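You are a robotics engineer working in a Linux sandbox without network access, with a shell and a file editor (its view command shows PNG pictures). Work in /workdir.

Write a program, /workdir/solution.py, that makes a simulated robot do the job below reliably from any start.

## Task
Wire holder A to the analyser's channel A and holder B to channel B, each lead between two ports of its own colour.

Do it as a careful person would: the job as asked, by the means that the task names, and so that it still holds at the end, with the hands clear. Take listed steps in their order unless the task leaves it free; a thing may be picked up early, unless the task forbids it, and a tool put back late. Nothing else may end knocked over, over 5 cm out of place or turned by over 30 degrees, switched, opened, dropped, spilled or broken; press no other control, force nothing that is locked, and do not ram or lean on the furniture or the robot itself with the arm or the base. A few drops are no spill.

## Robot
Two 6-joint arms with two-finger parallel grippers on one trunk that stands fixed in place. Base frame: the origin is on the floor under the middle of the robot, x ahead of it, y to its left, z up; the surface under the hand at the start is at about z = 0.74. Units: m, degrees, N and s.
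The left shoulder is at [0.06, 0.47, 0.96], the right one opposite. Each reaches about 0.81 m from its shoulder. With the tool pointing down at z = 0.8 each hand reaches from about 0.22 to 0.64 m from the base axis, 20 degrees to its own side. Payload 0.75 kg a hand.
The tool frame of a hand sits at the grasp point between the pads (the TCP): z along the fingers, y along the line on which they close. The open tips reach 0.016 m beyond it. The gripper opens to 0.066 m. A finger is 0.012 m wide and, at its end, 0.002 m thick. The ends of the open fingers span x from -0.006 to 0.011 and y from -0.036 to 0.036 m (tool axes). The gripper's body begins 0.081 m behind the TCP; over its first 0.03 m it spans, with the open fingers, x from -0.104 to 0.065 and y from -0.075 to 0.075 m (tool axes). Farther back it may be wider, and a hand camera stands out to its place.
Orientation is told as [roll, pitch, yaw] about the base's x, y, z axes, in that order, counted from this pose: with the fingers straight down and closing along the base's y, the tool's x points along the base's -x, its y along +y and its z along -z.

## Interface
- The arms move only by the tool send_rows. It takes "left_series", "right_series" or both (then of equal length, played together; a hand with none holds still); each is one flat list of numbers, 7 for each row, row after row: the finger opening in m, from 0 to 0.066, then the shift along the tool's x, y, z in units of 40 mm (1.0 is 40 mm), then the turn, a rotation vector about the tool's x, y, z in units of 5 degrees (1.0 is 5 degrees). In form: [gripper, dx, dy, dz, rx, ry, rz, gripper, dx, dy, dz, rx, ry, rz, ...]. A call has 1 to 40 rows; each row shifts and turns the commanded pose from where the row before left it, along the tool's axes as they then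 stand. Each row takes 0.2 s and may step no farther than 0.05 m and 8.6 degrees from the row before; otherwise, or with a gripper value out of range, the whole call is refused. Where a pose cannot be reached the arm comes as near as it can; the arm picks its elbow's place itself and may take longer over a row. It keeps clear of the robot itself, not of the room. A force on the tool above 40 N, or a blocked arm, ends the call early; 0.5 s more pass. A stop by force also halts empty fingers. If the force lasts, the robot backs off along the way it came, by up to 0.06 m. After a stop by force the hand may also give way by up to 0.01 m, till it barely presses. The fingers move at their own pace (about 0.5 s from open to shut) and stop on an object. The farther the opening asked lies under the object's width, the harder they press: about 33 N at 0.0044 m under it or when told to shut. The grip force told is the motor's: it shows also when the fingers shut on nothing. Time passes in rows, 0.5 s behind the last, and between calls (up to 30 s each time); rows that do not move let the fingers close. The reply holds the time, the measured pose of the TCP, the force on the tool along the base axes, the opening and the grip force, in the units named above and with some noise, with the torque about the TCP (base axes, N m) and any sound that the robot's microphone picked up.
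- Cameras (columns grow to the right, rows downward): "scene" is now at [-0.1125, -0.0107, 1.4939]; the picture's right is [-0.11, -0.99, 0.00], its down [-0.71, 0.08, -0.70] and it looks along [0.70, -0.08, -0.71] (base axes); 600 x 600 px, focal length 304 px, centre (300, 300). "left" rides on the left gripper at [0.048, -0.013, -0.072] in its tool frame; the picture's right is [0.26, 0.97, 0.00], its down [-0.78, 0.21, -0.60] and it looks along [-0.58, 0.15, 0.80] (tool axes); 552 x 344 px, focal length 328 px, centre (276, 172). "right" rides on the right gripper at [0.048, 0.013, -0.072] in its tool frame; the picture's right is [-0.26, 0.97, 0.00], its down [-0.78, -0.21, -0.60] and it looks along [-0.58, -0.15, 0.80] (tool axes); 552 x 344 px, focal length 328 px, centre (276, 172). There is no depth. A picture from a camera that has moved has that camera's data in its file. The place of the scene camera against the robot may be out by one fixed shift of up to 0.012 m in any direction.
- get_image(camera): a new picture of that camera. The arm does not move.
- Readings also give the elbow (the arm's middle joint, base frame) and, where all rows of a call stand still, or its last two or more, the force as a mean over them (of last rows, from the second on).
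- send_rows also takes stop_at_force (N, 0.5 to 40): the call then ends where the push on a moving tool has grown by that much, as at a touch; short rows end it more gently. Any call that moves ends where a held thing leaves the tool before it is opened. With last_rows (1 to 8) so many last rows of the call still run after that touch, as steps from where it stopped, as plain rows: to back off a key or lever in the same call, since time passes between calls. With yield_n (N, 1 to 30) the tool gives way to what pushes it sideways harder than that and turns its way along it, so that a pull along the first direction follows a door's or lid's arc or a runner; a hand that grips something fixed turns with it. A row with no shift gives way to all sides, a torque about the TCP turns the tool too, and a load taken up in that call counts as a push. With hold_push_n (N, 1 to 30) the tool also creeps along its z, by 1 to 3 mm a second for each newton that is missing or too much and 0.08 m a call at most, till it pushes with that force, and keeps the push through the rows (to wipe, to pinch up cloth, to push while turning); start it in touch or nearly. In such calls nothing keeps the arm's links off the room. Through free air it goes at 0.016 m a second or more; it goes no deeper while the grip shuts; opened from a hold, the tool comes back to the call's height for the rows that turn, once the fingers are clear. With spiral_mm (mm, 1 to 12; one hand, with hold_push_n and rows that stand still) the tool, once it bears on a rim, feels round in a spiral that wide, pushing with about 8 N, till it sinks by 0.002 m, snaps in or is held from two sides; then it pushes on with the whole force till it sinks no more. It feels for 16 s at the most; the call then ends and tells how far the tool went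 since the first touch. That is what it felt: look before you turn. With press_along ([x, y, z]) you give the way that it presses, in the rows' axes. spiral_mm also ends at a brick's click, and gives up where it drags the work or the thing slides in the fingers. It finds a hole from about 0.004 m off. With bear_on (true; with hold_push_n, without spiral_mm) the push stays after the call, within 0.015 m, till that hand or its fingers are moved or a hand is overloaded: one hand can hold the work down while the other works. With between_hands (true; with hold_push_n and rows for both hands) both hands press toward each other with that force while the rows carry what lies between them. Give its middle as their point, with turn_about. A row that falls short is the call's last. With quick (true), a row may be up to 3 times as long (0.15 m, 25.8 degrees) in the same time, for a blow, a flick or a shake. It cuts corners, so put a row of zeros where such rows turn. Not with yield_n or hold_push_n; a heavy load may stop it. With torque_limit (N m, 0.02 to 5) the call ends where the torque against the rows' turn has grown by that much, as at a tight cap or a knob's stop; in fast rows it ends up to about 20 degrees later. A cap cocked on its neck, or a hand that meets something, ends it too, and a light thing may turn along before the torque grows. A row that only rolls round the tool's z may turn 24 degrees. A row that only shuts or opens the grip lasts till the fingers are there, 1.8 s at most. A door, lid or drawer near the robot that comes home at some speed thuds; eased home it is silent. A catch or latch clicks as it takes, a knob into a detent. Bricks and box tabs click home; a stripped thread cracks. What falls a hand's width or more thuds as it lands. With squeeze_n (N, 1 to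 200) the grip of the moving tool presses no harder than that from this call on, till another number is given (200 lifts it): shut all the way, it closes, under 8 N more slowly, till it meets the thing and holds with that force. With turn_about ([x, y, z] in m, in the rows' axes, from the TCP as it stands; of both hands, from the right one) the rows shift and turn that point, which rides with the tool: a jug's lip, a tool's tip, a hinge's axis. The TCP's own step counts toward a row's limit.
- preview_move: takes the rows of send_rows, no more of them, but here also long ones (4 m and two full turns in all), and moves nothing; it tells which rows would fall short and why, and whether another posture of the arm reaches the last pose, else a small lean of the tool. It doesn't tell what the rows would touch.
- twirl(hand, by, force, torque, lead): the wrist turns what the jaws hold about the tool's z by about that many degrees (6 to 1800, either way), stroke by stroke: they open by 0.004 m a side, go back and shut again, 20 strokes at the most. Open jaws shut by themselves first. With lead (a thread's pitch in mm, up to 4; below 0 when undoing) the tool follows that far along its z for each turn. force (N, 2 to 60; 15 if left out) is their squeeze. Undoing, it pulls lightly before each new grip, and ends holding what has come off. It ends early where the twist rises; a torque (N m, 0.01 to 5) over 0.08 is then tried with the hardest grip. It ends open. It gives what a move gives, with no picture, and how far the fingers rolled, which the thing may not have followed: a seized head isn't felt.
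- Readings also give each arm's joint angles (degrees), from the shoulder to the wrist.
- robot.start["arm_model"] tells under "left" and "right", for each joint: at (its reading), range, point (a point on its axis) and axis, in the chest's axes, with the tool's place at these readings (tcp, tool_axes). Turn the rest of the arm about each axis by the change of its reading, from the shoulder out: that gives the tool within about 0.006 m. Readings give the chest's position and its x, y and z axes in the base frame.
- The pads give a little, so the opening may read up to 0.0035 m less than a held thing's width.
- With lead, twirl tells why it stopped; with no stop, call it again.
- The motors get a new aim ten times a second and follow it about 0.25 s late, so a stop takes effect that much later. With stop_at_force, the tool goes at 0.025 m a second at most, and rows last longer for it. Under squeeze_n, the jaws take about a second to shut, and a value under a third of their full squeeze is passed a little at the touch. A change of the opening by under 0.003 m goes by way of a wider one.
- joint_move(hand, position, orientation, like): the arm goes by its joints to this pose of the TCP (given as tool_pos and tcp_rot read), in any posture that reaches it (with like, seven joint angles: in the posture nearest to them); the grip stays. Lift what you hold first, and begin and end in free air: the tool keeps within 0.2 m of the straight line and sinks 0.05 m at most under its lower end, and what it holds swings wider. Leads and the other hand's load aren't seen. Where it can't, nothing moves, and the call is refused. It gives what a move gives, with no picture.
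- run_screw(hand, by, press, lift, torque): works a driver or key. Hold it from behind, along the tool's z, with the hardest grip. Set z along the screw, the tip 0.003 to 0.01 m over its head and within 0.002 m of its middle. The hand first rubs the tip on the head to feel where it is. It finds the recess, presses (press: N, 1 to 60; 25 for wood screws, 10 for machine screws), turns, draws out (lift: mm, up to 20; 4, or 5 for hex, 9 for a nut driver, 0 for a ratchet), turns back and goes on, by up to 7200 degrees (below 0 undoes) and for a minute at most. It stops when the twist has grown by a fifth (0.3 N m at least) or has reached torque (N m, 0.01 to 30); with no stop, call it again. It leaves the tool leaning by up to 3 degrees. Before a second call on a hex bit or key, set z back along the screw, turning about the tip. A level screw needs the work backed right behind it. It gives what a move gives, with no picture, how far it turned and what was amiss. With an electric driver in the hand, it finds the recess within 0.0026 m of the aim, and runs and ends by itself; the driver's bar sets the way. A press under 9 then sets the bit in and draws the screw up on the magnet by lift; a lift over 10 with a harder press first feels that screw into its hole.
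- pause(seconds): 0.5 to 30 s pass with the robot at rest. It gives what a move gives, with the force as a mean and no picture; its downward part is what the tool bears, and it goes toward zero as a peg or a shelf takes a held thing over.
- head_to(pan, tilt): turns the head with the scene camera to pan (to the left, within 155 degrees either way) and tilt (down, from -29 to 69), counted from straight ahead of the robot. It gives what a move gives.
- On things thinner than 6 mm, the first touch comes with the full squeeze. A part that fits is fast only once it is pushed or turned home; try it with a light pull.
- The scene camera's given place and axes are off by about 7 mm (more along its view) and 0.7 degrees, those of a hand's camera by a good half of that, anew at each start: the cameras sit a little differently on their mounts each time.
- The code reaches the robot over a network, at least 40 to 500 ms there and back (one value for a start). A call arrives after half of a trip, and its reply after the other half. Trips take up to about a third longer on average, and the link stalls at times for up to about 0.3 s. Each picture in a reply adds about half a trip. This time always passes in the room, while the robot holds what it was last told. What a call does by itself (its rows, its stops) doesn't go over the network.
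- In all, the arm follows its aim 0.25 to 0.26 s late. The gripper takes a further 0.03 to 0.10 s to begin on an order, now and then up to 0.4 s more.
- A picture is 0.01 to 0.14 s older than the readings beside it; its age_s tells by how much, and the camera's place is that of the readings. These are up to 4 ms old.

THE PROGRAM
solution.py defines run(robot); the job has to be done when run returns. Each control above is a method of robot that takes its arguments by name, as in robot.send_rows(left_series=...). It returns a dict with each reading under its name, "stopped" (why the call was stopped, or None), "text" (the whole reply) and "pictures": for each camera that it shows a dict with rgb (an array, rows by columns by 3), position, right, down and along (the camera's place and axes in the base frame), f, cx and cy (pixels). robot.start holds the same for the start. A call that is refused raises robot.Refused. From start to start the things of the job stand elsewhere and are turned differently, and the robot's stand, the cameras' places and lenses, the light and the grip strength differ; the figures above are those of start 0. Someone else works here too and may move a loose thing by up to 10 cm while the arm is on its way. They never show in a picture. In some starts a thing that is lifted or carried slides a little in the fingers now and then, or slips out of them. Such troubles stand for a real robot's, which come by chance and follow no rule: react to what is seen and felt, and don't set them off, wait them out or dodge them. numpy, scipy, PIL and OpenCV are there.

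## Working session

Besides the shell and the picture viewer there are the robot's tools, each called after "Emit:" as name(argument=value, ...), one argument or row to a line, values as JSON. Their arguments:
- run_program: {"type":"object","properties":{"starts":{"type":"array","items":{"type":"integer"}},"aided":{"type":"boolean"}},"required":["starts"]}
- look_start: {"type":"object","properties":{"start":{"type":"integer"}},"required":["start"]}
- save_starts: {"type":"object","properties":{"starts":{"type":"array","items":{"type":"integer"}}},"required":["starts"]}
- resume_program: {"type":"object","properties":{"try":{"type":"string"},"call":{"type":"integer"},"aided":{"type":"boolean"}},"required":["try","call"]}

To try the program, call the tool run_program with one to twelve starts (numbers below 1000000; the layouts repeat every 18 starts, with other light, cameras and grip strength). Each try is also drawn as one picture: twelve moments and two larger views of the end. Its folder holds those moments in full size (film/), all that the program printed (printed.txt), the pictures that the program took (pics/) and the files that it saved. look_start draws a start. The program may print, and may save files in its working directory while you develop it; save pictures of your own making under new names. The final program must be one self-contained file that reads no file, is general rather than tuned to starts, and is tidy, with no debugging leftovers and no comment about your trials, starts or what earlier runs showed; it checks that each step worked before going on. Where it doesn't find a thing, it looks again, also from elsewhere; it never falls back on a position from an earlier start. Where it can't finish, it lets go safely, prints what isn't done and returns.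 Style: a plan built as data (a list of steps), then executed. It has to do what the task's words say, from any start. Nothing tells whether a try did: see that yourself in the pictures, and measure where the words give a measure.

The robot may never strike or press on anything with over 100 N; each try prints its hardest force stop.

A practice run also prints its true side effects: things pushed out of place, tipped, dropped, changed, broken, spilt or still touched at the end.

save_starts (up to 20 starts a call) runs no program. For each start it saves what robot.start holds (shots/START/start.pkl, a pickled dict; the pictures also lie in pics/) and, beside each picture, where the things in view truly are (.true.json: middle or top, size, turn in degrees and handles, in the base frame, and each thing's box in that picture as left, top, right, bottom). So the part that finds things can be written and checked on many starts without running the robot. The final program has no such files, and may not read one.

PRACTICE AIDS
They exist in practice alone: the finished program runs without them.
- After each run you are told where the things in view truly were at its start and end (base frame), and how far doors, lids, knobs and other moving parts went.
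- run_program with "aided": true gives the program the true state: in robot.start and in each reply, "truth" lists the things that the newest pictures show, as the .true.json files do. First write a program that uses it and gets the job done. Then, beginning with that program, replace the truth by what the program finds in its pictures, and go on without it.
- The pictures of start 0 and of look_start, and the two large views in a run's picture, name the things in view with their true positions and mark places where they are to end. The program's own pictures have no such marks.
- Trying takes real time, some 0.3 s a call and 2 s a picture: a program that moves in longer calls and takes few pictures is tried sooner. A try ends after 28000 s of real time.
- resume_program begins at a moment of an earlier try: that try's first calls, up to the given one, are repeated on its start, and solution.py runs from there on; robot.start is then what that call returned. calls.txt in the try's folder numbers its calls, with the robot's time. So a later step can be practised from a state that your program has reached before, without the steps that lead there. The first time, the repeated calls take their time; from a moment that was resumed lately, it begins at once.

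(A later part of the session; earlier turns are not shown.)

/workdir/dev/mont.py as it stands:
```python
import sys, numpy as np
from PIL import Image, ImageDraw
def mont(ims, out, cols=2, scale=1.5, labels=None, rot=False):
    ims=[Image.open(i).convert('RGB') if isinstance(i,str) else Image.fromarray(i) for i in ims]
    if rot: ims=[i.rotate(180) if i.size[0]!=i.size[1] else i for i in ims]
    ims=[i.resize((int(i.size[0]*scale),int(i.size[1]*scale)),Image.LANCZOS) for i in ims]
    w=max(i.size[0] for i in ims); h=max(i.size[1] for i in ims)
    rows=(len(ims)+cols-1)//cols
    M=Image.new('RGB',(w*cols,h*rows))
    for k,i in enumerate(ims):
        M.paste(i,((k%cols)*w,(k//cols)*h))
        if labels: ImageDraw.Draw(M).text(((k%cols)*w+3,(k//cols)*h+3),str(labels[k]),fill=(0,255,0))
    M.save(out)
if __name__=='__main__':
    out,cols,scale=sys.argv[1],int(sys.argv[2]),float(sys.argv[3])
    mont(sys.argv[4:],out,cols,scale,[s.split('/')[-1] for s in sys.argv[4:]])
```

```bash
cd /workdir; cat dev/p/30_ports.py dev/p/40_plugs.py dev/p/45_hold.py
```

```text
# ---------------------------------------------------------------- seeing the ports

def sample(image, pixels):
    """Bilinear samples of an image at an array of pixel positions."""
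    pixels = np.asarray(pixels, np.float32)
    grid = pixels if pixels.ndim == 3 else pixels.reshape(1, -1, 2)
    values = cv2.remap(image, grid[..., 0], grid[..., 1], cv2.INTER_LINEAR, borderMode=cv2.BORDER_REPLICATE)
    return values.reshape(pixels.shape[:-1] + image.shape[2:])


def balanced(view):
    """The picture with its colour cast taken out, so that the bench is a middling grey."""
    image = view.rgb.astype(np.float32)
    pixels = image[::4, ::4].reshape(-1, 3)
    light = pixels.sum(axis=1)
    return image * (110 / np.maximum(np.median(pixels[light >= np.median(light)], axis=0), 10))


def bright_colour_masks(image, ratio=1.45):
    r, g, b = image.transpose(2, 0, 1)
    return {"red": (r > ratio * g) & (r > ratio * b) & (r > 30),
            "yellow": (g > ratio * b) & (r > ratio * b) & (r < 1.6 * g) & (r > 40)}


def port_rows(view, ratio):
    """The middles of all rows of a red, a black and a yellow spot that are spaced like ports."""
    image = balanced(view)
    grey = image.mean(axis=2)
    spots = {}
    for colour, mask in bright_colour_masks(image, ratio).items():
        _, _, stats, middles = cv2.connectedComponentsWithStats(mask.astype(np.uint8))
        spots[colour] = [m for m, s in zip(middles[1:], stats[1:]) if 3 <= s[4] <= 100 and s[2] < 14]
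    rows = []
    for red, yellow in itertools.product(spots["red"], spots["yellow"]):
        left, right = view.at_height([red, yellow], PORT_Z)
        span = right - left
        gap, black, other_gap = sample(grey, red + np.outer([0.25, 0.5, 0.75], yellow - red))
        if (abs(np.linalg.norm(span) - 2 * PORT_PITCH) < 0.01 and span[1] < -0.06 and left[0] < 0.75
                and black < 0.7 * min(gap, other_gap)):
            rows.append((left + right) / 2)
    return sorted(rows, key=lambda middle: -middle[1])


def find_panels(view):
    """The four panels, which stand in one line, in the scene picture; None if they do not all show."""
    for ratio in (1.6, 1.4, 1.9, 1.25):
        for rows in itertools.combinations(port_rows(view, ratio), len(PANELS)):
            span = rows[-1] - rows[0]
            yaw = np.arctan2(span[0], -span[1])
            if np.ptp(np.array(rows) @ heading(yaw)) < 0.02 and np.diff(rows, axis=0)[:, 1].max() < -0.1:
                return [Panel(name, middle, yaw) for name, middle in zip(PANELS, rows)]
    return None


def refine_disc(image, contour):
    """The middle of a whole, dark-on-light elliptic disc to a fraction of a pixel, else None."""
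    middle, size, angle = cv2.fitEllipse(contour)
    if min(size) < 6 or max(size) > 130 or abs(cv2.contourArea(contour) / (np.pi * np.prod(size) / 4) - 1) > 0.05:
        return None
    turn = rot_z(np.radians(angle))[:2, :2]
    round_it = np.linspace(0, 2 * np.pi, 32, endpoint=False)
    circle = np.stack([np.cos(round_it), np.sin(round_it)], axis=1)
    rim, outward = (circle * size / 2) @ turn.T + middle, unit((circle / size) @ turn.T)
    if rim.min() < 4 or np.any(rim.max(axis=0) > np.array(image.shape[1::-1]) - 5):
        return None
    across = np.linspace(-3, 3.5, 27)
    profiles = sample(image, rim[:, None] + outward[:, None] * across[:, None])
    inside, outside = np.median(profiles[:, 0], axis=0), np.median(profiles[:, -1], axis=0)
    if outside.mean() < 1.15 * inside.mean() or outside.min() < 0.65 * outside.max():
        return None
    share = (profiles - inside) @ (outside - inside) / np.sum((outside - inside) ** 2)
    clean = (np.abs(share[:, 0]) < 0.25) & (np.abs(share[:, -1] - 1) < 0.25)
    if clean.mean() < 0.85:
        return None
    share = share[clean]
    share = (share - share[:, :1]) / (share[:, -1:] - share[:, :1])
    depth = across[-1] - (share[:, 1:] + share[:, :-1]).sum(axis=1) / 2 * (across[1] - across[0])
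    edge = rim[clean] + outward[clean] * depth[:, None]
    middle, size, angle = cv2.fitEllipse(edge.astype(np.float32))
    radii = np.linalg.norm((edge - middle) @ rot_z(np.radians(angle))[:2, :2] / size, axis=1)
    return np.array(middle) if radii.std() * min(size) < 0.3 else None


def find_discs(view):
    """The colour and pixel of every port that a hand picture shows whole."""
    image = balanced(view)
    smooth = cv2.GaussianBlur(image, (0, 0), 0.7)
    grey = smooth.mean(axis=2)
    masks = bright_colour_masks(smooth)
    masks["black"] = ((grey < 0.5 * cv2.dilate(grey, np.ones((25, 25))))
                      & (smooth[..., :2].max(axis=2) < 1.4 * smooth[..., 2] + 6))
    discs = []
    for colour, mask in masks.items():
        for contour in cv2.findContours(mask.astype(np.uint8), cv2.RETR_EXTERNAL, cv2.CHAIN_APPROX_NONE)[0]:
            middle = refine_disc(image, contour) if 25 < len(contour) < 450 else None
            if middle is not None:
                discs.append((colour, middle))
    return discs


def disc_pixel(place, axes, focal, centre, panel, colour):
    """Where the middle of a port's ellipse lies in a picture."""
    middle = (panel.port(colour) - place) @ axes
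    side, up = heading(panel.yaw + np.pi / 2) @ axes, axes[2]
    pole = middle * middle[2] - DISC_RADIUS ** 2 * (side * side[2] + up * up[2])
    return pole[:2] / max(pole[2], 1e-6) * focal + centre


def match_discs(view, panels, slack):
    """Tell which port each disc is, allowing for one common shift of up to slack pixels."""
    discs = find_discs(view)
    expected = {c: np.array([disc_pixel(view.place, view.axes, view.focal, view.centre, p, c) for p in panels])
                for c in COLOURS}
    best, least = [], (0, 0.0)
    for colour, pixel in discs:
        for shift in pixel - expected[colour]:
            if np.linalg.norm(shift) > slack:
                continue
            gaps = [np.linalg.norm(expected[c] + shift - p, axis=1) for c, p in discs]
            pairs = [(int(g.argmin()), c, p) for g, (c, p) in zip(gaps, discs) if g.min() < min(12, slack)]
            if (-len(pairs), np.linalg.norm(shift)) < least:
                best, least = pairs, (-len(pairs), np.linalg.norm(shift))
    return best


class Calibration:
    """Fits both arms' joint and camera errors, and the panels' places, to all ports seen."""

    ARM_SPREAD = np.r_[np.radians([1, 0.4, 0.4, 3, 3, 3]), [0.005] * 3, np.radians([0.35] * 3), [0.005] * 3]

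    def __init__(self, arms, panels):
        self.arms, self.panels = arms, panels
        self.rough = np.array([[*p.middle[:2], p.yaw] for p in panels])
        self.sightings = []
        self.misfit = np.inf

    def add(self, arm, view, slack):
        pairs = match_discs(view, self.panels, slack)
        if len(pairs) >= (2 if slack > 12 else 1):
            self.sightings.append((arm, arm.q.copy(), view.focal, view.centre, pairs))
        return pairs

    def unpack(self, values):
        places = self.rough + values[30:].reshape(-1, 3)
        panels = [Panel(name, np.array([x, y, PORT_Z]), yaw) for name, (x, y, yaw) in zip(PANELS, places)]
        return {arm: values[15 * i:15 * i + 15] for i, arm in enumerate(self.arms)}, panels

    def residuals(self, values):
        errors, panels = self.unpack(values)
        parts = [errors[arm] / self.ARM_SPREAD for arm in self.arms]
        parts.append((values[30:].reshape(-1, 3) / [0.015, 0.015, 0.05]).ravel())
        analyser = heading(panels[1].yaw) @ (panels[2].middle - panels[1].middle)
        parts.append([analyser / 0.0003, (panels[1].yaw - panels[2].yaw) / 0.001])
        for arm, q, focal, centre, pairs in self.sightings:
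            place, axes = arm.camera(q, errors[arm])
            parts += [(disc_pixel(place, axes, focal, centre, panels[i], c) - p) / 0.3 for i, c, p in pairs]
        return np.concatenate(parts)

    def fit(self):
        places = np.array([[*p.middle[:2], p.yaw] for p in self.panels]) - self.rough
        values = np.concatenate([arm.errors for arm in self.arms] + [places.ravel()])
        for scale in ((30.0, 3.0) if self.misfit > 1 else (3.0,)):
            result = least_squares(self.residuals, values, loss="cauchy", f_scale=scale, x_scale=0.01,
                                   max_nfev=15, ftol=1e-4)
            values = result.x
        errors, panels = self.unpack(values)
        for arm in self.arms:
            arm.errors = errors[arm].copy()
        self.panels[:] = panels
        self.misfit = 0.3 * np.median(np.abs(result.fun[44:]))


# ---------------------------------------------------------------- seeing the plugs

def finger_outline(arm, side, opening):
    """Corners, in the tool frame, of a hull around one finger."""
    stations = [(0.016, -0.0022, 0.008, 0.002), (-0.02, -0.010, 0.0165, 0.02), (-0.055, -0.018, 0.0245, 0.04)]
    return np.array([[x, side * (opening / 2 + y), z] for z, back, front, thick in stations
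                     for x in (back, front) for y in (0.0, thick * (x == back) + 0.75 * thick * (x == front))])


def finger_mask(arm, view, margin=4):
    mask = np.zeros(view.rgb.shape[:2], np.uint8)
    for side in (-1, 1):
        corners = hand_view(arm, view).pixel(finger_outline(arm, side, arm.width))
        cv2.fillConvexPoly(mask, cv2.convexHull(np.round(corners).astype(np.int32)), 1)
    return cv2.dilate(mask, np.ones((2 * margin + 1,) * 2)) > 0


def ramp(values, low, high):
    return np.clip((values - low) / (high - low), 0, 1)


def colour_scores(image, bench):
    """How much, from 0 to 1, each pixel looks like the three leads and like a pin."""
    r, g, b = np.moveaxis((image + 4) / (bench + 4), -1, 0)
    redness, yellowness = (r - g) / (r + g), (g - b) / (g + b)
    red = ramp(redness - np.maximum(yellowness, 0), 0.18, 0.4)
    yellow = ramp(yellowness, 0.18, 0.4) * (redness > -0.05) * (redness < 0.3)
    warmth = (r - b) / (r + b)
    black = ramp(np.maximum(r, g), 0.72, 0.5) * ramp(warmth, 0.16, 0.06)
    metal = np.maximum(ramp(warmth, 0.04, 0.16), ramp(b, 1.08, 1.3)) * (1 - red)
    return np.stack([red, black, yellow, metal])


@dataclass(eq=False)
class Plug:
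    """A plug lying on the bench: the middle of its body and the way its pin points."""
    colour: str
    middle: np.ndarray
    yaw: float
    score: float = 0.0

    def at(self, along, across=0.0):
        along, across = np.broadcast_arrays(along, across)
        return (self.middle + np.multiply.outer(along, heading(self.yaw))
                + np.multiply.outer(across, heading(self.yaw + np.pi / 2)))

    def overlaps(self, other):
        along = np.linspace(-HALF_BODY, HALF_BODY, 8)
        return np.linalg.norm(self.at(along)[:, None] - other.at(along), axis=-1).min() < 0.007


def patch(alongs, acrosses):
    """A grid of points beside a plug's axis, from millimetres."""
    return np.array(list(itertools.product(alongs, acrosses))) / 1000


def bare_bench(image, known):
    """The bench's colour under each cell of a map, with leads and their shadows taken out."""
    colour = np.median(image[known], axis=0)
    light = np.where(known, (image / colour).min(axis=2), 1.0).astype(np.float32)
    coarse = np.clip(light[::3, ::3] * 128, 0, 255).astype(np.uint8)
    coarse = cv2.morphologyEx(cv2.medianBlur(coarse, 3), cv2.MORPH_CLOSE, np.ones((9, 9)))
    smooth = cv2.GaussianBlur(np.minimum(coarse / 128.0, 1.5), (0, 0), 1.5)
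    return colour * cv2.resize(smooth, light.shape[::-1])[..., None]


class BenchMap:
    """Hand pictures redrawn as one map of the bench, with a score for each colour in every cell."""

    CELL = 0.001

    def __init__(self, low, high):
        self.low = np.array(low[:2], float)
        x, y = np.meshgrid(*(np.arange(a, b, self.CELL) for a, b in zip(low[:2], high[:2])), indexing="ij")
        self.points = np.stack([x, y, np.full_like(x, PLUG_Z)], axis=-1).astype(np.float32)
        self.steepness = np.zeros(x.shape, np.float32)
        self.scores = np.zeros((len(COLOURS) + 1,) + x.shape, np.float32)  # the last is for bare metal

    def add(self, view, hidden):
        """Take from a picture the cells that it shows more steeply than the earlier ones did."""
        pixels = view.pixel(self.points)
        known = view.shows(self.points, 1) & (sample(hidden.astype(np.float32), pixels) < 0.1)
        if known.sum() < 500:
            return
        image = sample(view.rgb.astype(np.float32), pixels)
        steepness = known * unit(view.place - self.points)[..., 2]
        better = steepness > self.steepness
        self.steepness[better] = steepness[better]
        self.scores[:, better] = colour_scores(image[better], bare_bench(image, known)[better])

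    def cell(self, points):
        return ((np.asarray(points)[..., :2] - self.low) / self.CELL)[..., ::-1]

    def score(self, colour, points):
        return sample(self.scores[(COLOURS + ("metal",)).index(colour)], self.cell(points))

    def seen(self, points):
        return sample(np.pad((self.steepness > 0).astype(np.float32), 1), self.cell(points) + 1) > 0.9

    def plugs(self, colour):
        """All likely plugs of a colour that lie in view, the clearest first."""
        core = cv2.getStructuringElement(cv2.MORPH_ELLIPSE, (11, 11)).astype(np.float32)
        own, metal = self.solid(colour), self.scores[-1] * (1 - self.scores[COLOURS.index(colour)])
        fill = cv2.filter2D(own, -1, core / core.sum())
        fits = []
        while fill.max() > 0.55 and len(fits) < 30:
            row, column = np.unravel_index(fill.argmax(), fill.shape)
            cv2.circle(fill, (int(column), int(row)), 14, 0.0, -1)
            fits.append(self.match(colour, own, metal, self.points[row, column, :2]))
        found = []
        for plug in sorted(fits, key=lambda fit: -fit.score):
            if plug.score > 0.5 and not any(plug.overlaps(other) for other in found):
                found.append(plug)
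        return found

    def solid(self, colour):
        """A colour's scores with the gleam along a black plug filled in."""
        scores = self.scores[COLOURS.index(colour)]
        if colour != "black":
            return scores
        filled = cv2.morphologyEx(scores, cv2.MORPH_CLOSE, cv2.getStructuringElement(cv2.MORPH_ELLIPSE, (9, 9)))
        return np.maximum(scores, filled * (1 - self.scores[[0, 2]].max(axis=0)))

    def match(self, colour, own, metal, spot):
        """The best fit of a plug's outline near a thick patch of its colour."""
        parts = [(own, 0.25, patch(range(-12, 13, 3), (0,))),
                 (own, 0.55, patch(range(-12, 13, 3), (-4.5, 4.5))),
                 (own, -0.4, patch(range(-12, 13, 4), (-8.5, 8.5))),
                 (own, 0.15, patch((-17, -20, -23, -26), (0,))),
                 (own, -0.25, patch((16.5, 19), (-4.5, 4.5))),
                 (own, -0.15, patch((-17, -21), (-6.5, 6.5))),
                 (own, -0.25, patch((22, 26, 34, 38), (-1.5, 1.5))),
                 (metal, 0.25, patch((18, 21, 24, 27), (0,))),
                 (metal, -0.25, patch((20, 25), (-6, 6)))]
        middles, yaws = spot + patch(range(-12, 13, 3), range(-12, 13, 3)), np.radians(np.arange(0, 360, 12))
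        for _ in range(2):
            turns = np.stack([rot_z(yaw)[:2, :2].T for yaw in yaws])
            fits = np.zeros((len(middles), len(yaws)))
            for layer, weight, shape in parts:
                cells = self.cell(middles[:, None, None] + shape @ turns).reshape(len(middles), -1, 2)
                fits += weight * sample(layer, cells).reshape(*fits.shape, -1).mean(axis=2)
            i, j = np.unravel_index(fits.argmax(), fits.shape)
            plug = Plug(colour, np.r_[middles[i], PLUG_Z], wrap(yaws[j]), fits[i, j])
            middles = middles[i] + patch(range(-4, 5), range(-4, 5))
            yaws = yaws[j] + np.radians(np.arange(-12, 13, 2))
        return plug


# ---------------------------------------------------------------- following the cables

@dataclass(eq=False)
class Lead:
    """Two ends, each a loose Plug or the Port that it is in, and the cable from one to the other."""
    ends: tuple
    cable: np.ndarray
    score: float


class CableFinder:
    """Finds the cheapest ways over a map, where only a cable of one colour is cheap."""

    STRIDE = 2

    def __init__(self, bench, colour):
        thin = (slice(None, None, self.STRIDE),) * 2
        own = ramp(cv2.dilate(bench.solid(colour), np.ones((2, 2)))[thin], 0.1, 0.6)
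        hidden = cv2.dilate(np.maximum(bench.scores[:3].max(axis=0), bench.steepness == 0), np.ones((3, 3)))[thin]
        cost = (1 + 2 * (1 - own) + 20 * (1 - np.maximum(own, ramp(hidden, 0.1, 0.6)))).ravel()
        self.points = bench.points[thin].reshape(-1, 3)
        index = np.arange(own.size).reshape(own.shape)
        pairs = [(index[1:], index[:-1]), (index[:, 1:], index[:, :-1]),
                 (index[1:, 1:], index[:-1, :-1]), (index[1:, :-1], index[:-1, 1:])]
        a, b = (np.concatenate([pair[side].ravel() for pair in pairs]) for side in (0, 1))
        lengths = np.linalg.norm(self.points[a] - self.points[b], axis=1)
        self.graph = coo_matrix((lengths * (cost[a] + cost[b]) / 2, (a, b)), (own.size,) * 2).tocsr()

    def node(self, point):
        return int(np.argmin(np.sum((self.points[:, :2] - point[:2]) ** 2, axis=1)))

    def ways(self, start, goals):
        """For each goal, the way to it and how much more it costs than plain cable; None if too dear."""
        costs, before = dijkstra(self.graph, directed=False, indices=self.node(start), return_predecessors=True,
                                 limit=2.0)
        for goal in goals:
            nodes = [self.node(goal)]
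            while before[nodes[-1]] >= 0:
                nodes.append(before[nodes[-1]])
            way = self.points[nodes[::-1]].astype(float)
            yield (way, costs[nodes[0]] - length(way)) if len(nodes) > 1 else None


def length(line):
    return np.linalg.norm(np.diff(line, axis=0), axis=1).sum()


def evenly(line, spacing):
    run = np.r_[0, np.cumsum(np.linalg.norm(np.diff(line, axis=0), axis=1))]
    stations = np.linspace(0, run[-1], int(run[-1] / spacing) + 2)
    return np.stack([np.interp(stations, run, coordinate) for coordinate in line.T], axis=1)


def kinks(line):
    """By how many radians in all a line bends more sharply than a cable would."""
    steps = np.diff(evenly(line, 0.012), axis=0)
    return np.maximum(np.abs(wrap(np.diff(np.arctan2(steps[:, 1], steps[:, 0])))) - 0.8, 0).sum()


def find_leads(bench, room, colour):
    """The unfinished leads of a colour, and the clear plugs whose other end is not found."""
    waiting = [port for port in room.plugged if port.colour == colour and port.partner() not in room.plugged]
    unfinished = sum(not {Port(i, colour), Port(i + 1, colour)} <= room.plugged for i in (0, 2))
    loose = bench.plugs(colour)[:8] if unfinished else []
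    ends = waiting + loose
    shapes = [room.plug_in(end) for end in waiting] + loose
    boots = [shape.at(-HALF_BODY - BOOT_LENGTH) for shape in shapes]
    finder, leads = CableFinder(bench, colour), []
    for i in range(len(ends) - 1):
        others = range(max(i + 1, len(waiting)), len(ends))
        for j, found in zip(others, finder.ways(boots[i], [boots[j] for j in others])):
            if found is None:
                continue
            cable, extra = evenly(found[0], 0.006), found[1]
            spare = length(cable) - CABLE_LENGTH
            if i < len(waiting):
                doubt = 0.8 * extra + 8 * max(spare - 0.04, -spare - 0.12, 0)
                doubt += 0.3 * kinks(np.vstack([cable[min(8, len(cable) - 1):], shapes[j].middle]))
            else:
                doubt = 2 * extra + 8 * max(abs(spare) - 0.025, 0)
                doubt += 0.3 * kinks(np.vstack([shapes[i].middle, cable, shapes[j].middle]))
            leads.append(Lead((ends[i], ends[j]), cable, min(shapes[i].score, shapes[j].score) - doubt))
    choices = [choice for count in range(unfinished + 1) for choice in itertools.combinations(leads, count)
               if len({id(end) for lead in choice for end in lead.ends}) == 2 * count
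               and sum(isinstance(lead.ends[0], Plug) for lead in choice) <= unfinished - len(waiting)]
    best = max(choices, key=lambda choice: sum(lead.score - 0.2 for lead in choice))
    taken = {id(end) for lead in best for end in lead.ends}
    return list(best), [plug for plug in loose if id(plug) not in taken and plug.score > 0.85]


# ---------------------------------------------------------------- seeing the plug in the hand

@dataclass
class Hold:
    """Where a held plug is in the tool frame: the middle of its body and the way its pin points."""
    colour: str
    middle: np.ndarray
    pointing: np.ndarray

    @classmethod
    def of(cls, plug, pose):
        """Shut fingers bring a plug into their middle plane."""
        flat = np.array([1.0, 0.0, 1.0])
        return cls(plug.colour, flat * ((plug.middle - pose[0]) @ pose[1]), unit(flat * (heading(plug.yaw) @ pose[1])))

    def tip(self):
        return self.middle + self.pointing * (HALF_BODY + PIN_LENGTH[self.colour])

    def pose_for(self, middle, yaw, roll=0.0):
        """The hand's pose that has the plug level at a place."""
        axes = tool_axes(yaw, np.arctan2(self.pointing[2], -self.pointing[0]), roll)
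        return middle - axes @ self.middle, axes

    def pose_at(self, room, port, depth, roll):
        """The hand's pose that has the pin's tip on a port's axis, at a depth in its hole."""
        middle = room.place(port) + room.axis(port) * (depth - HALF_BODY - PIN_LENGTH[self.colour])
        return self.pose_for(middle, room.panels[port.panel].yaw, roll)

    def moved(self, change):
        """Shifted along itself, across in the fingers' plane and sideways, then pitched and slewed."""
        side = np.array([0.0, 1.0, 0.0])
        across = unit(np.cross(self.pointing, side))
        return Hold(self.colour, self.middle + change[:3] @ [self.pointing, across, side],
                    unit(self.pointing + np.tan(change[3]) * across + np.tan(change[4]) * side))

    def outline(self, view):
        """Pixels on the plug's outline in a picture whose camera is in the tool frame, and their outward ways."""
        toward = view.place - self.middle
        toward -= (toward @ self.pointing) * self.pointing
        along, radius, angle, end = OUTLINE.T
        angle = np.where(end == 0, np.sign(angle) * np.arccos(radius / np.linalg.norm(toward)), angle)
        near, side = unit(toward), np.cross(self.pointing, unit(toward))
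        radial = np.outer(np.cos(angle), near) + np.outer(np.sin(angle), side)
        points = self.middle + np.outer(along, self.pointing) + radius[:, None] * radial
        tangents = np.where(end[:, None] == 0, self.pointing, np.cross(self.pointing, radial))
        pixels = view.pixel(points)
        normals = unit(view.pixel(points + 1e-4 * tangents) - pixels)[:, ::-1] * [1, -1]
        outward = np.sum((view.pixel(points + 1e-4 * radial) - pixels) * normals, axis=1)
        return pixels, normals * np.sign(outward)[:, None]


# Points on a plug's outline: how far along, how far from its axis, at what angle, and whether on an end.
OUTLINE = np.array([(along, 0.00575, side, 0) for along in np.linspace(-0.012, 0.012, 9) for side in (-1, 1)]
                   + [(along, 0.0054 + 0.11 * along, side, 0) for along in (-0.02, -0.0215, -0.023) for side in (-1, 1)]
                   + [(0.0139, 0.0055, angle, 1) for angle in np.linspace(-1.2, 1.2, 12)]
                   + [(-0.0139, 0.0055, side * angle, 1) for angle in (1.8, 2.0, 2.2) for side in (-1, 1)])


def plug_likeness(view, colour):
    """A picture that is the brighter the more a pixel looks like a plug of a colour."""
    r, g, b = np.moveaxis(cv2.GaussianBlur(view.rgb.astype(np.float32), (0, 0), 0.7) + 8, -1, 0)
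    if colour == "black":
        return -0.6 * np.log(np.maximum(r, b))
    return 2 * ((r - g) / (r + g) if colour == "red" else (g - b) / (g + b))


def fit_hold(view, hold):
    """Where a held plug is by its outline in a hand picture, and the share of the outline that shows."""
    likeness = plug_likeness(view, hold.colour)
    spread = np.array([0.004, 0.001, 0.0008, 0.025, 0.015])

    def steps(change, offsets, gap):
        pixels, normals = hold.moved(change).outline(view)
        places = pixels[:, None] + offsets[:, None] * normals[:, None]
        inside, outside = (sample(likeness, places + way * gap * normals[:, None]) for way in (-1, 1))
        return places, normals, inside - outside

    def merit(change):
        return np.clip(steps(change, np.zeros(1), 2.5)[2], -0.1, 0.3).mean() - 0.004 * np.linalg.norm(change / spread)

    change = max((np.array([a / 1000, b / 1000, y / 1000, pitch, 0.0]) for a, b, y, pitch in itertools.product(
        range(-10, 11), (-6, -3, 0, 3, 6), (-1, 0, 1), (-0.3, -0.15, 0, 0.15, 0.3))), key=merit)
    for reach in (5.0, 3.0, 2.0):
        offsets = np.arange(-reach, reach + 0.1, 0.25)
        places, normals, contrast = steps(change, offsets, 1.2)
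        best = contrast.argmax(axis=1)
        edges = places[np.arange(len(best)), best]
        weights = ramp(contrast.max(axis=1), 0.04, 0.2) * (np.abs(offsets[best]) < reach)

        def residuals(values):
            misses = np.sum((hold.moved(values).outline(view)[0] - edges) * normals, axis=1)
            return np.r_[weights * misses / 0.7, values / spread]

        result = least_squares(residuals, change, loss="cauchy", f_scale=1.5, x_scale=spread)
        change = result.x
    return hold.moved(change), np.mean((weights > 0.5) & (np.abs(result.fun[:len(weights)]) < 1.5))
```

```bash
cd /workdir; cat dev/devlog.py dev/L.py dev/ed.py dev/v_calls.py dev/v_pics.py; ls runs; ls runs/011_start5 | head -20
```

```text
import pickle as _pickle, traceback as _tb, builtins as _b
NOTES = []
class _Proxy:
    def __init__(s, robot):
        s._r = robot; s.start = robot.start; s.Refused = robot.Refused; s.n = 0; s.t = 0
        s.log = [('start', None, {k: v for k, v in robot.start.items() if k != 'pictures'})]
    def __getattr__(s, name):
        f = getattr(s._r, name)
        def call(**kw):
            r = f(**kw); s.n += 1; s.t = r.get('time', s.t)
            d = {k: v for k, v in r.items() if k != 'pictures'}
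            d['pictures'] = {c: {k: v for k, v in p.items() if k != 'rgb'} for c, p in r.get('pictures', {}).items()}
            s.log.append((name, kw, d))
            return r
        return call
_P = None; _OUT = []
def note(tag, **kw):
    NOTES.append((_P.n, tag, kw))
def print(*a, **k):
    _OUT.append('[%d %.0fs] ' % (_P.n, _P.t) + ' '.join(str(x) for x in a))
_picture = Arm.picture
def _pic(self):
    v = _picture(self)
    note('pic', side=self.side, q=self.q.copy(), errors=self.errors.copy(), width=self.width, place=v.place, axes=v.axes, rgb=cv2.imencode('.png', v.rgb[..., ::-1])[1] if SAVE_RGB else None)
    return v
Arm.picture = _pic
SAVE_RGB = True

def _brief(step):
    n=type(step).__name__
    if n=='Take': g=step.grip; return f"Take({step.plug.colour} {np.round(step.plug.middle[:2],3)} yaw{np.degrees(step.plug.yaw):.0f} s{step.plug.score:.2f} {g.arm.side[0]} t{np.degrees(g.tilt):.0f} r{np.degrees(g.roll):.0f} a{g.ahead*1000:.0f} c{g.cost:.1f})"
    if n=='Drag': return f"Drag({step.piece.colour} {np.round(step.piece.middle[:2],3)} -> {np.round(step.goal[:2],3)} {step.grip.arm.side[0]})"
    if n=='LayDown': return f"LayDown({np.round(step.place.middle[:2],3)} yaw{np.degrees(step.place.yaw):.0f})"
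    return f"{n}({step.port.panel}{step.port.colour})" if hasattr(step,'port') else n
def _wrap(cls, name, before=None, after=None):
    f = getattr(cls, name)
    def g(self, *a, **k):
        if before: before(self, *a, **k)
        r = f(self, *a, **k)
        if after: after(self, r, *a, **k)
        return r
    setattr(cls, name, g)
def _cal(self, r):
    note('cal', errors=[a.errors.copy() for a in self.arms], panels=[(p.middle, p.yaw) for p in self.panels])
    print('cal misfit %.2f' % self.misfit, [sum(s[0] is a for s in self.sightings) for a in self.arms])
_wrap(Calibration, 'fit', after=_cal)
_wrap(Planner, 'plan', after=lambda self, r: (print('PLAN', *[_brief(s) for s in r]), note('plan', plugged=[(p.panel, p.colour) for p in self.room.plugged])))
for _n in ('take', 'seat', 'lay_down', 'drag'):
    _wrap(Job, _n, before=lambda self, step: print(' ', _brief(step)))
_wrap(Job, 'survey', before=lambda self, *a: note('survey'))
_wrap(Job, 'pinch', after=lambda self, r, thing, grip, *a: print('   pinched', np.round(thing.middle, 4), 'w%.4f' % self.arm.width, 't%.0f r%.0f' % (np.degrees(grip.tilt), np.degrees(grip.roll)), 'err', np.round(1000 * (self.arm.pose()[0] - grip.pose(thing)[0]), 1)))
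_wrap(Job, 'push', before=lambda self, port, roll, pushes, *a: note('push' if pushes is ENTERING else 'snap', port=(port.panel, port.colour), roll=roll, hold=(self.hold.middle, self.hold.pointing), side=self.arm.side),
      after=lambda self, r, port, roll, pushes, *a: (r and pushes is ENTERING) or print('   pushed', r, 'enter' if pushes is ENTERING else 'snap', 'depth %.1f' % (1000 * self.tip_offset(port)[0]), np.round(1000 * self.tip_offset(port)[1][1:], 1), 'roll %.0f' % np.degrees(roll), 'F', self.arm.force.round(0)))
_fit = fit_hold
def fit_hold(view, hold):
    h, share = _fit(view, hold); d = h.middle - hold.middle
    print('   fit', hold.colour, '%.2f' % share, 'along %.1f across %.1f side %.1f pitch %.1f' % (1000 * d @ hold.pointing, 1000 * d @ np.cross(hold.pointing, [0, 1, 0]), 1000 * d[1], np.degrees(np.cross(hold.pointing, h.pointing)[1])))
    return h, share
_run = run
def run(robot):
    global _P
    np.set_printoptions(precision=4, suppress=True, linewidth=200)
    _P = _Proxy(robot)
    try:
        _run(_P)
    except Exception:
        _OUT.append(_tb.format_exc()); _b.print(_tb.format_exc()[-600:])
    finally:
        _pickle.dump((_P.log, NOTES), open('log.pkl', 'wb')); open('out.txt', 'w').write('\n'.join(_OUT) + '\n')
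        _b.print(_OUT[-1][-200:] if _OUT else '')
import sys,pickle,glob,time,os
os.environ['OMP_NUM_THREADS']='1'
sys.path.insert(0,'/workdir/dev')
for f in sorted(glob.glob('/workdir/dev/p/*.py')): exec(compile(open(f).read(),f,'exec'))
from mont import mont
from PIL import Image
np.set_printoptions(precision=4,suppress=True,linewidth=200)
class Rb: pass
class Run:
        s.log,s.notes=pickle.load(open(f'/workdir/runs/{path}/log.pkl','rb')); s.path=path
        rb=Rb(); rb.start=s.log[0][2]; s.arms={k:Arm(rb,k) for k in SIDES}
        s.pics={n:kw for n,t,kw in s.notes if t=='pic'}
        s.cals=[(n,kw) for n,t,kw in s.notes if t=='cal']
        if s.cals: s.setcal(s.cals[0][1])
    def setcal(s,kw):
        s.panels=[Panel(nm,m,y) for nm,(m,y) in zip(PANELS,kw['panels'])]; s.room=Room(s.panels)
        for a,e in zip(s.arms.values(),kw['errors']): a.errors=e
    def view(s,n):
        c=[kw for m,kw in s.cals if m<=n]
        if s.cals: s.setcal(c[-1] if c else s.cals[0][1])
        k=s.pics[n]; P=s.log[n][2]['pictures'][k['side']]; a=s.arms[k['side']]; a.q=k['q']; a.width=k['width']
        return a,View(cv2.imdecode(k['rgb'],1)[...,::-1].copy(),*a.camera(),P['f'],np.array([P['cx'],P['cy']])-0.5)
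    def truth(s,n): return [(t['name'],t['centre'],t.get('tilt')) for t in s.log[n][2].get('truth',[]) if 'plug' in t['name']]
def jac(arm,q):
    p0,R0=forward(arm.shoulder,q); J=np.zeros((6,6))
    for i in range(6):
        d=np.zeros(6); d[i]=1e-5; p,R=forward(arm.shoulder,q+d); J[:3,i]=(p-p0)/1e-5; J[3:,i]=R0@turn_between(R0,R)/1e-5
    return J
def play(p,R,series):
    for row in np.reshape(series,(-1,7)):
        p=p+R@row[1:4]*0.04; R=R@turn_by(np.radians(row[4:]*5))
    return p,R
def survey_run(s): return Run(('008' if s<9 else '009')+f'_start{s}')
def all_truth(r):
    out=[]
    for _,_,d in r.log:
        for t in d.get('truth',[]):
            if 'plug' in t['name'] and not any(c==t['name'].split()[0] and distance(p,t['centre'])<0.003 for c,p in out): out.append((t['name'].split()[0],np.array(t['centre'])))
    return out
def sub(path, old, new, count=1):
    path='/workdir/dev/'+path
    s=open(path).read(); assert old in s, (path, old[:50]); open(path,'w').write(s.replace(old,new,count))
def between(path, a, b, new):
    path='/workdir/dev/'+path
    s=open(path).read(); i=s.index(a); j=s.index(b,i) if b else len(s); open(path,'w').write(s[:i]+new+s[j:])
from L import *
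r=Run(sys.argv[1]); lo,hi=int(sys.argv[2]),int(sys.argv[3])
for n in range(lo,hi+1):
    name,kw,d=r.log[n]
    if name!='send_rows': print(n,name); continue
    side='left' if 'left_series' in kw else 'right'; a=r.arms[side]; a.read(d); p,R=a.pose()
    heard=[l for l in d['text'].split('\n') if 'heard' in l]
    print(n,side[0],len(kw[side+'_series'])//7,(p*1000).round(1),np.degrees(tool_angles(R)).round(1),'w%.1f'%(a.width*1000),a.force.round(0),(d['stopped'] or '')[:30],*heard)
from L import *
# usage: v_pics.py run out cols scale n1 n2 ...
r=Run(sys.argv[1]); ns=[]
for a in sys.argv[4:]:
    if '-' in a:
        lo,hi=map(int,a.split('-')); ns+=[n for n in r.pics if lo<=n<=hi]
    else: ns.append(int(a))
mont([r.view(n)[1].rgb for n in ns],'/tmp/a.png',int(sys.argv[2]),float(sys.argv[3]),ns,rot=True); print(ns)
002_start1
003_start0
004_start0
004_start1
004_start2
004_start5
005_start0
006_start0
007_start0
008_start0
008_start1
008_start2
008_start3
008_start4
008_start5
008_start6
008_start7
008_start8
009_start10
009_start11
009_start12
009_start13
009_start14
009_start15
009_start16
009_start17
009_start9
010_start0
010_start1
010_start2
010_start3
011_start1
011_start2
011_start4
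011_start5
011_start6
011_start7
011_start8
011_start9
calls.txt
film
film.png
log.pkl
out.txt
pics
printed.txt
solution.py
```

```bash
cd /workdir; cut -c1-170 runs/011_start7/out.txt | head -150
```

```text
[40 66s] cal misfit 0.07 [9, 9]
[53 86s] PLAN Take(red [ 0.386 -0.369] yaw-96 s1.20 r t18 r0 a-4 c0.4) LayDown([ 0.353 -0.322] yaw-90)
[53 86s]   Take(red [ 0.386 -0.369] yaw-96 s1.20 r t18 r0 a-4 c0.4)
[65 106s]    pinched [ 0.3863 -0.3692  0.746 ] w0.0106 t18 r0 err [0.5 1.1 0.2]
[66 107s]   LayDown([ 0.353 -0.322] yaw-90)
[86 134s] PLAN Take(black [ 0.403 -0.493] yaw-98 s1.11 r t11 r0 a-4 c0.1) Seat(3black) Take(black [ 0.432 -0.171] yaw78 s1.19 r t11 r-8 a-4 c0.3) Seat(2black)
[86 134s]   Take(black [ 0.403 -0.493] yaw-98 s1.11 r t11 r0 a-4 c0.1)
[98 153s]    pinched [ 0.4043 -0.4952  0.746 ] w0.0107 t11 r0 err [-1.   2.8 -0.5]
[99 154s]   Seat(3black)
[101 159s]    fit black 0.90 along -1.7 across 0.1 side -0.1 pitch -0.5
[115 171s]    pushed True snap depth 16.7 [ 0.1 -0.3] roll 0 F [-17.  -2.   0.]
[118 175s]   Take(black [ 0.432 -0.171] yaw78 s1.19 r t11 r-8 a-4 c0.3)
[128 189s]    pinched [ 0.4343 -0.1692  0.746 ] w0.0104 t11 r-8 err [ 0.5 -0.6 -0.4]
[129 190s]   Seat(2black)
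[131 194s]    fit black 0.93 along -1.0 across 0.1 side -0.0 pitch 0.2
[158 217s]    pushed False snap depth 12.4 [ 0.5 -0.5] roll 0 F [-2.  5.  8.]
[160 218s]    fit black 0.93 along 0.3 across -0.4 side -0.1 pitch -4.6
[165 226s] Planning anew: the plug is no longer in the black port of channel B.
[181 245s] PLAN Take(black [ 0.474 -0.163] yaw36 s0.94 r t18 r-15 a-10 c2.1) Seat(2black)
[181 245s]   Take(black [ 0.474 -0.163] yaw36 s0.94 r t18 r-15 a-10 c2.1)
[193 265s] Planning anew: the fingers did not get hold of the black lead.
[209 286s] PLAN Take(black [ 0.476 -0.162] yaw38 s0.89 r t18 r-15 a-10 c2.0) Seat(2black)
[209 286s]   Take(black [ 0.476 -0.162] yaw38 s0.89 r t18 r-15 a-10 c2.0)
[221 308s] Planning anew: the fingers did not get hold of the black lead.
[237 329s] PLAN Drag(black [ 0.441 -0.187] -> [ 0.337 -0.233] r)
[237 329s]   Drag(black [ 0.441 -0.187] -> [ 0.337 -0.233] r)
[247 347s] Planning anew: the fingers did not get hold of the black lead.
[263 370s] PLAN Drag(black [ 0.423 -0.292] -> [ 0.387 -0.446] r)
[263 370s]   Drag(black [ 0.423 -0.292] -> [ 0.387 -0.446] r)
[273 390s] Planning anew: the fingers did not get hold of the black lead.
[289 413s] PLAN Drag(black [ 0.431 -0.203] -> [ 0.353 -0.198] r)
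[289 413s]   Drag(black [ 0.431 -0.203] -> [ 0.353 -0.198] r)
[298 428s]    pinched [ 0.4314 -0.2034  0.746 ] w0.0021 t18 r0 err [-0.5  0.1 -0.3]
[317 454s] PLAN Take(black [ 0.401 -0.164] yaw36 s0.93 r t11 r0 a-10 c1.8) Seat(2black)
[317 454s]   Take(black [ 0.401 -0.164] yaw36 s0.93 r t11 r0 a-10 c1.8)
[329 472s]    pinched [ 0.4013 -0.1632  0.746 ] w0.0106 t11 r0 err [-1.2 -1.7 -1. ]
[330 473s]   Seat(2black)
[332 476s]    fit black 0.93 along -1.3 across 0.5 side -0.0 pitch 0.3
[358 498s]    pushed False snap depth 11.2 [ 0.1 -0.4] roll 0 F [-26.  -5.  10.]
[360 498s]    fit black 0.88 along 0.0 across -0.3 side -0.1 pitch 0.8
[379 517s]    pushed False snap depth 11.0 [0.1 1.5] roll 0 F [-25.  -1.  -8.]
[381 518s]    fit black 0.81 along -0.2 across 0.8 side 0.1 pitch 5.8
[400 535s]    pushed False snap depth 11.1 [0.2 1.1] roll 0 F [-28.  -7.   6.]
[402 536s]    fit black 0.90 along -0.5 across -1.8 side -0.0 pitch 0.0
[404 540s] Planning anew: the plug does not snap into the black port of channel B.
[404 540s]   LayDown([ 0.286 -0.216] yaw90)
[424 571s] PLAN Take(black [ 0.287 -0.218] yaw94 s1.12 r t18 r8 a-4 c0.4) Seat(2black)
[424 571s]   Take(black [ 0.287 -0.218] yaw94 s1.12 r t18 r8 a-4 c0.4)
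[436 590s]    pinched [ 0.2883 -0.2162  0.746 ] w0.0106 t18 r8 err [ 0.4 -1.1 -0.2]
[437 591s]   Seat(2black)
[439 596s]    fit black 0.86 along -0.0 across 0.8 side -0.0 pitch -0.6
[459 612s]    pushed True snap depth 16.8 [ 0.1 -0.3] roll 0 F [-21.  -3.   0.]
[475 632s] PLAN Take(yellow [ 0.302 -0.517] yaw-92 s1.01 r t11 r-8 a-4 c0.6) Seat(3yellow) Take(yellow [ 0.319 -0.191] yaw88 s1.14 r t18 r8 a-4 c0.6) Seat(2yellow)
[475 632s]   Take(yellow [ 0.302 -0.517] yaw-92 s1.01 r t11 r-8 a-4 c0.6)
[487 650s]    pinched [ 0.3033 -0.5172  0.746 ] w0.0109 t11 r-8 err [-2.7  0.4 -0.4]
[488 651s]   Seat(3yellow)
[490 656s]    fit yellow 0.93 along 0.7 across -0.0 side -0.1 pitch -3.0
[507 670s]    pushed True snap depth 14.4 [ 0.2 -1.2] roll 0 F [-17.  -1.  -0.]
[510 674s]   Take(yellow [ 0.319 -0.191] yaw88 s1.14 r t18 r8 a-4 c0.6)
[521 690s]    pinched [ 0.3193 -0.1902  0.746 ] w0.0106 t18 r8 err [ 0.2 -0.4 -0.3]
[522 691s]   Seat(2yellow)
[524 696s]    fit yellow 0.90 along 0.8 across 0.3 side -0.0 pitch -3.5
[539 709s]    pushed True snap depth 15.0 [ 0.4 -0.9] roll 0 F [-19.  -2.   1.]
[555 729s] PLAN Take(red [ 0.43  -0.075] yaw60 s1.20 r t18 r0 a-1 c1.3) Seat(2red) Take(red [ 0.342 -0.373] yaw-114 s1.19 r t18 r0 a-10 c1.7) Seat(3red)
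[555 729s]   Take(red [ 0.43  -0.075] yaw60 s1.20 r t18 r0 a-1 c1.3)
[567 745s]    pinched [ 0.4313 -0.0742  0.746 ] w0.0107 t18 r0 err [-0.4 -0.4 -0.4]
[568 746s]   Seat(2red)
[570 750s]    fit red 0.98 along -1.5 across 0.8 side 0.1 pitch 1.2
[585 762s]    pushed True snap depth 16.0 [ 0.1 -0.1] roll 0 F [-20.  -3.  -0.]
[588 766s]   Take(red [ 0.342 -0.373] yaw-114 s1.19 r t18 r0 a-10 c1.7)
[599 784s]    pinched [ 0.3413 -0.3732  0.746 ] w0.0104 t18 r0 err [-1.3 -0.9 -0.5]
[600 785s]   Seat(3red)
[602 791s]    fit red 0.83 along -0.1 across 0.9 side -0.0 pitch -0.3
[616 802s]    pushed True snap depth 15.8 [ 0.3 -0.3] roll -10 F [-16.  -2.   2.]
[632 823s] PLAN Take(yellow [0.474 0.281] yaw80 s1.19 l t18 r-15 a-4 c0.6) Seat(0yellow) Take(yellow [ 0.416 -0.041] yaw-102 s1.15 r t5 r8 a-10 c0.9) Seat(1yellow)
[632 823s]   Take(yellow [0.474 0.281] yaw80 s1.19 l t18 r-15 a-4 c0.6)
[643 838s]    pinched [0.4743 0.2798 0.746 ] w0.0111 t18 r-15 err [ 0.8 -3.  -0.3]
[644 839s]   Seat(0yellow)
[646 844s]    fit yellow 0.67 along 1.1 across -1.1 side 0.6 pitch 0.5
[662 857s]    pushed True snap depth 13.2 [ 1.3 -0.7] roll 0 F [-16.   5.   1.]
[665 861s]   Take(yellow [ 0.416 -0.041] yaw-102 s1.15 r t5 r8 a-10 c0.9)
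[677 878s]    pinched [ 0.4153 -0.0412  0.746 ] w0.0106 t11 r8 err [-1.1 -1.7 -1.4]
[678 879s]   Seat(1yellow)
[680 884s]    fit yellow 0.95 along -0.9 across -0.2 side 0.0 pitch 0.6
[705 905s]    pushed False snap depth 10.4 [-0.  -1.3] roll 10 F [-27.  -1.   9.]
[707 906s]    fit yellow 0.95 along -0.3 across 0.4 side -0.0 pitch -0.9
[721 921s]    pushed False snap depth 9.4 [ 0.2 -0.8] roll 10 F [1. 1. 4.]
[723 922s]    fit yellow 0.90 along 1.1 across -0.4 side -0.0 pitch 0.4
[732 931s]    pushed False snap depth 9.4 [0.  2.2] roll 10 F [-4. -4.  6.]
[734 932s]    fit yellow 0.90 along 1.3 across -3.8 side -0.1 pitch -0.2
[736 936s] Planning anew: the plug does not snap into the yellow port of channel A.
[736 936s]   LayDown([ 0.421 -0.109] yaw-90)
[755 965s] PLAN Take(yellow [ 0.421 -0.109] yaw-88 s0.94 r t18 r0 a-4 c0.0) Seat(1yellow)
[755 965s]   Take(yellow [ 0.421 -0.109] yaw-88 s0.94 r t18 r0 a-4 c0.0)
[767 982s]    pinched [ 0.4223 -0.1082  0.746 ] w0.0107 t18 r0 err [0.  2.2 0.3]
[768 983s]   Seat(1yellow)
[770 988s]    fit yellow 0.88 along 0.7 across -0.4 side -0.0 pitch 0.2
[786 1001s]    pushed True snap depth 15.7 [ 0.2 -1.3] roll 0 F [-23.  -7.   1.]
[802 1021s] PLAN Take(red [ 0.285 -0.15 ] yaw-92 s1.19 l t26 r8 a-4 c0.9) Seat(1red) Take(red [0.302 0.18 ] yaw88 s1.20 l t18 r0 a-4 c0.2) Seat(0red)
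[802 1021s]   Take(red [ 0.285 -0.15 ] yaw-92 s1.19 l t26 r8 a-4 c0.9)
[813 1037s]    pinched [ 0.2863 -0.1512  0.746 ] w0.0108 t26 r8 err [ 1.1 -1.7  1.7]
[814 1038s]   Seat(1red)
[816 1043s]    fit red 0.69 along -1.4 across 0.8 side 0.4 pitch 0.3
[835 1059s]    pushed True snap depth 16.5 [ 1.  -0.4] roll 0 F [-22.   7.   3.]
[838 1063s]   Take(red [0.302 0.18 ] yaw88 s1.20 l t18 r0 a-4 c0.2)
[849 1079s]    pinched [0.3003 0.1808 0.746 ] w0.0108 t18 r0 err [-2.4 -2.   0.9]
[850 1080s]   Seat(0red)
[852 1084s]    fit red 0.74 along 0.3 across 0.2 side 0.5 pitch -0.3
[868 1098s]    pushed False enter depth 1.8 [-1.2  2.9] roll 0 F [-14.   1.   2.]
[871 1101s]    fit red 0.74 along -0.1 across 0.0 side 0.0 pitch 0.4
[886 1115s]    pushed False enter depth 1.6 [-0.3  4. ] roll 0 F [-13.   0.   2.]
[889 1118s]    fit red 0.74 along -0.0 across 0.0 side -0.0 pitch 0.1
[906 1133s]    pushed True snap depth 16.6 [ 0.8 -1. ] roll 0 F [-14.   0.  -0.]
[922 1153s] PLAN Take(black [ 0.292 -0.073] yaw-108 s1.03 r t18 r0 a-4 c0.3) Seat(1black) Take(black [0.387 0.244] yaw76 s1.10 l t18 r0 a-4 c0.3) Seat(0black)
[922 1153s]   Take(black [ 0.292 -0.073] yaw-108 s1.03 r t18 r0 a-4 c0.3)
[933 1170s]    pinched [ 0.2933 -0.0722  0.746 ] w0.0106 t18 r0 err [-0.4 -2.  -0.5]
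[934 1171s]   Seat(1black)
[936 1176s]    fit black 0.88 along -0.4 across 1.1 side 0.0 pitch -0.1
[954 1191s]    pushed True snap depth 15.0 [-0.7 -0.1] roll 10 F [-19.  -3.  -0.]
[957 1196s]   Take(black [0.387 0.244] yaw76 s1.10 l t18 r0 a-4 c0.3)
[969 1214s]    pinched [0.3823 0.2398 0.746 ] w0.0106 t18 r0 err [-2.7 -2.8  0.4]
[970 1215s]   Seat(0black)
[972 1220s]    fit black 0.69 along -0.2 across 0.0 side 0.3 pitch -0.8
[990 1235s]    pushed True snap depth 16.9 [ 0.3 -0.1] roll 0 F [-19.   5.   1.]
[995 1240s]    fit yellow 0.76 along -6.6 across 15.6 side 0.7 pitch -15.6
[995 1240s]    fit red 0.67 along 3.1 across 1.2 side 0.3 pitch -5.9
[995 1240s]    fit black 0.81 along -3.3 across 11.1 side -1.4 pitch -14.1
[997 1244s]    fit black 0.76 along -2.8 across 7.7 side 0.5 pitch -25.0
[997 1244s]    fit red 0.76 along -0.5 across 5.5 side -0.5 pitch -22.6
[997 1244s]    fit yellow 0.81 along 3.0 across 1.3 side 0.6 pitch -22.2
[1000 1251s]    fit yellow 0.69 along 3.7 across 0.5 side 0.4 pitch -0.9
[1000 1251s]    fit black 0.71 along 4.3 across 0.5 side 0.1 pitch -0.5
[1000 1251s]    fit red 0.76 along -4.8 across 14.0 side 0.1 pitch -15.3
[1002 1254s]    fit yellow 0.71 along 3.9 across 0.2 side 0.4 pitch -0.7
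[1002 1254s]    fit black 0.71 along -3.8 across 12.1 side 1.8 pitch -11.4
[1002 1254s]    fit red 0.71 along 5.0 across -0.1 side 0.1 pitch -0.4
[1003 1258s] Not done: []
```

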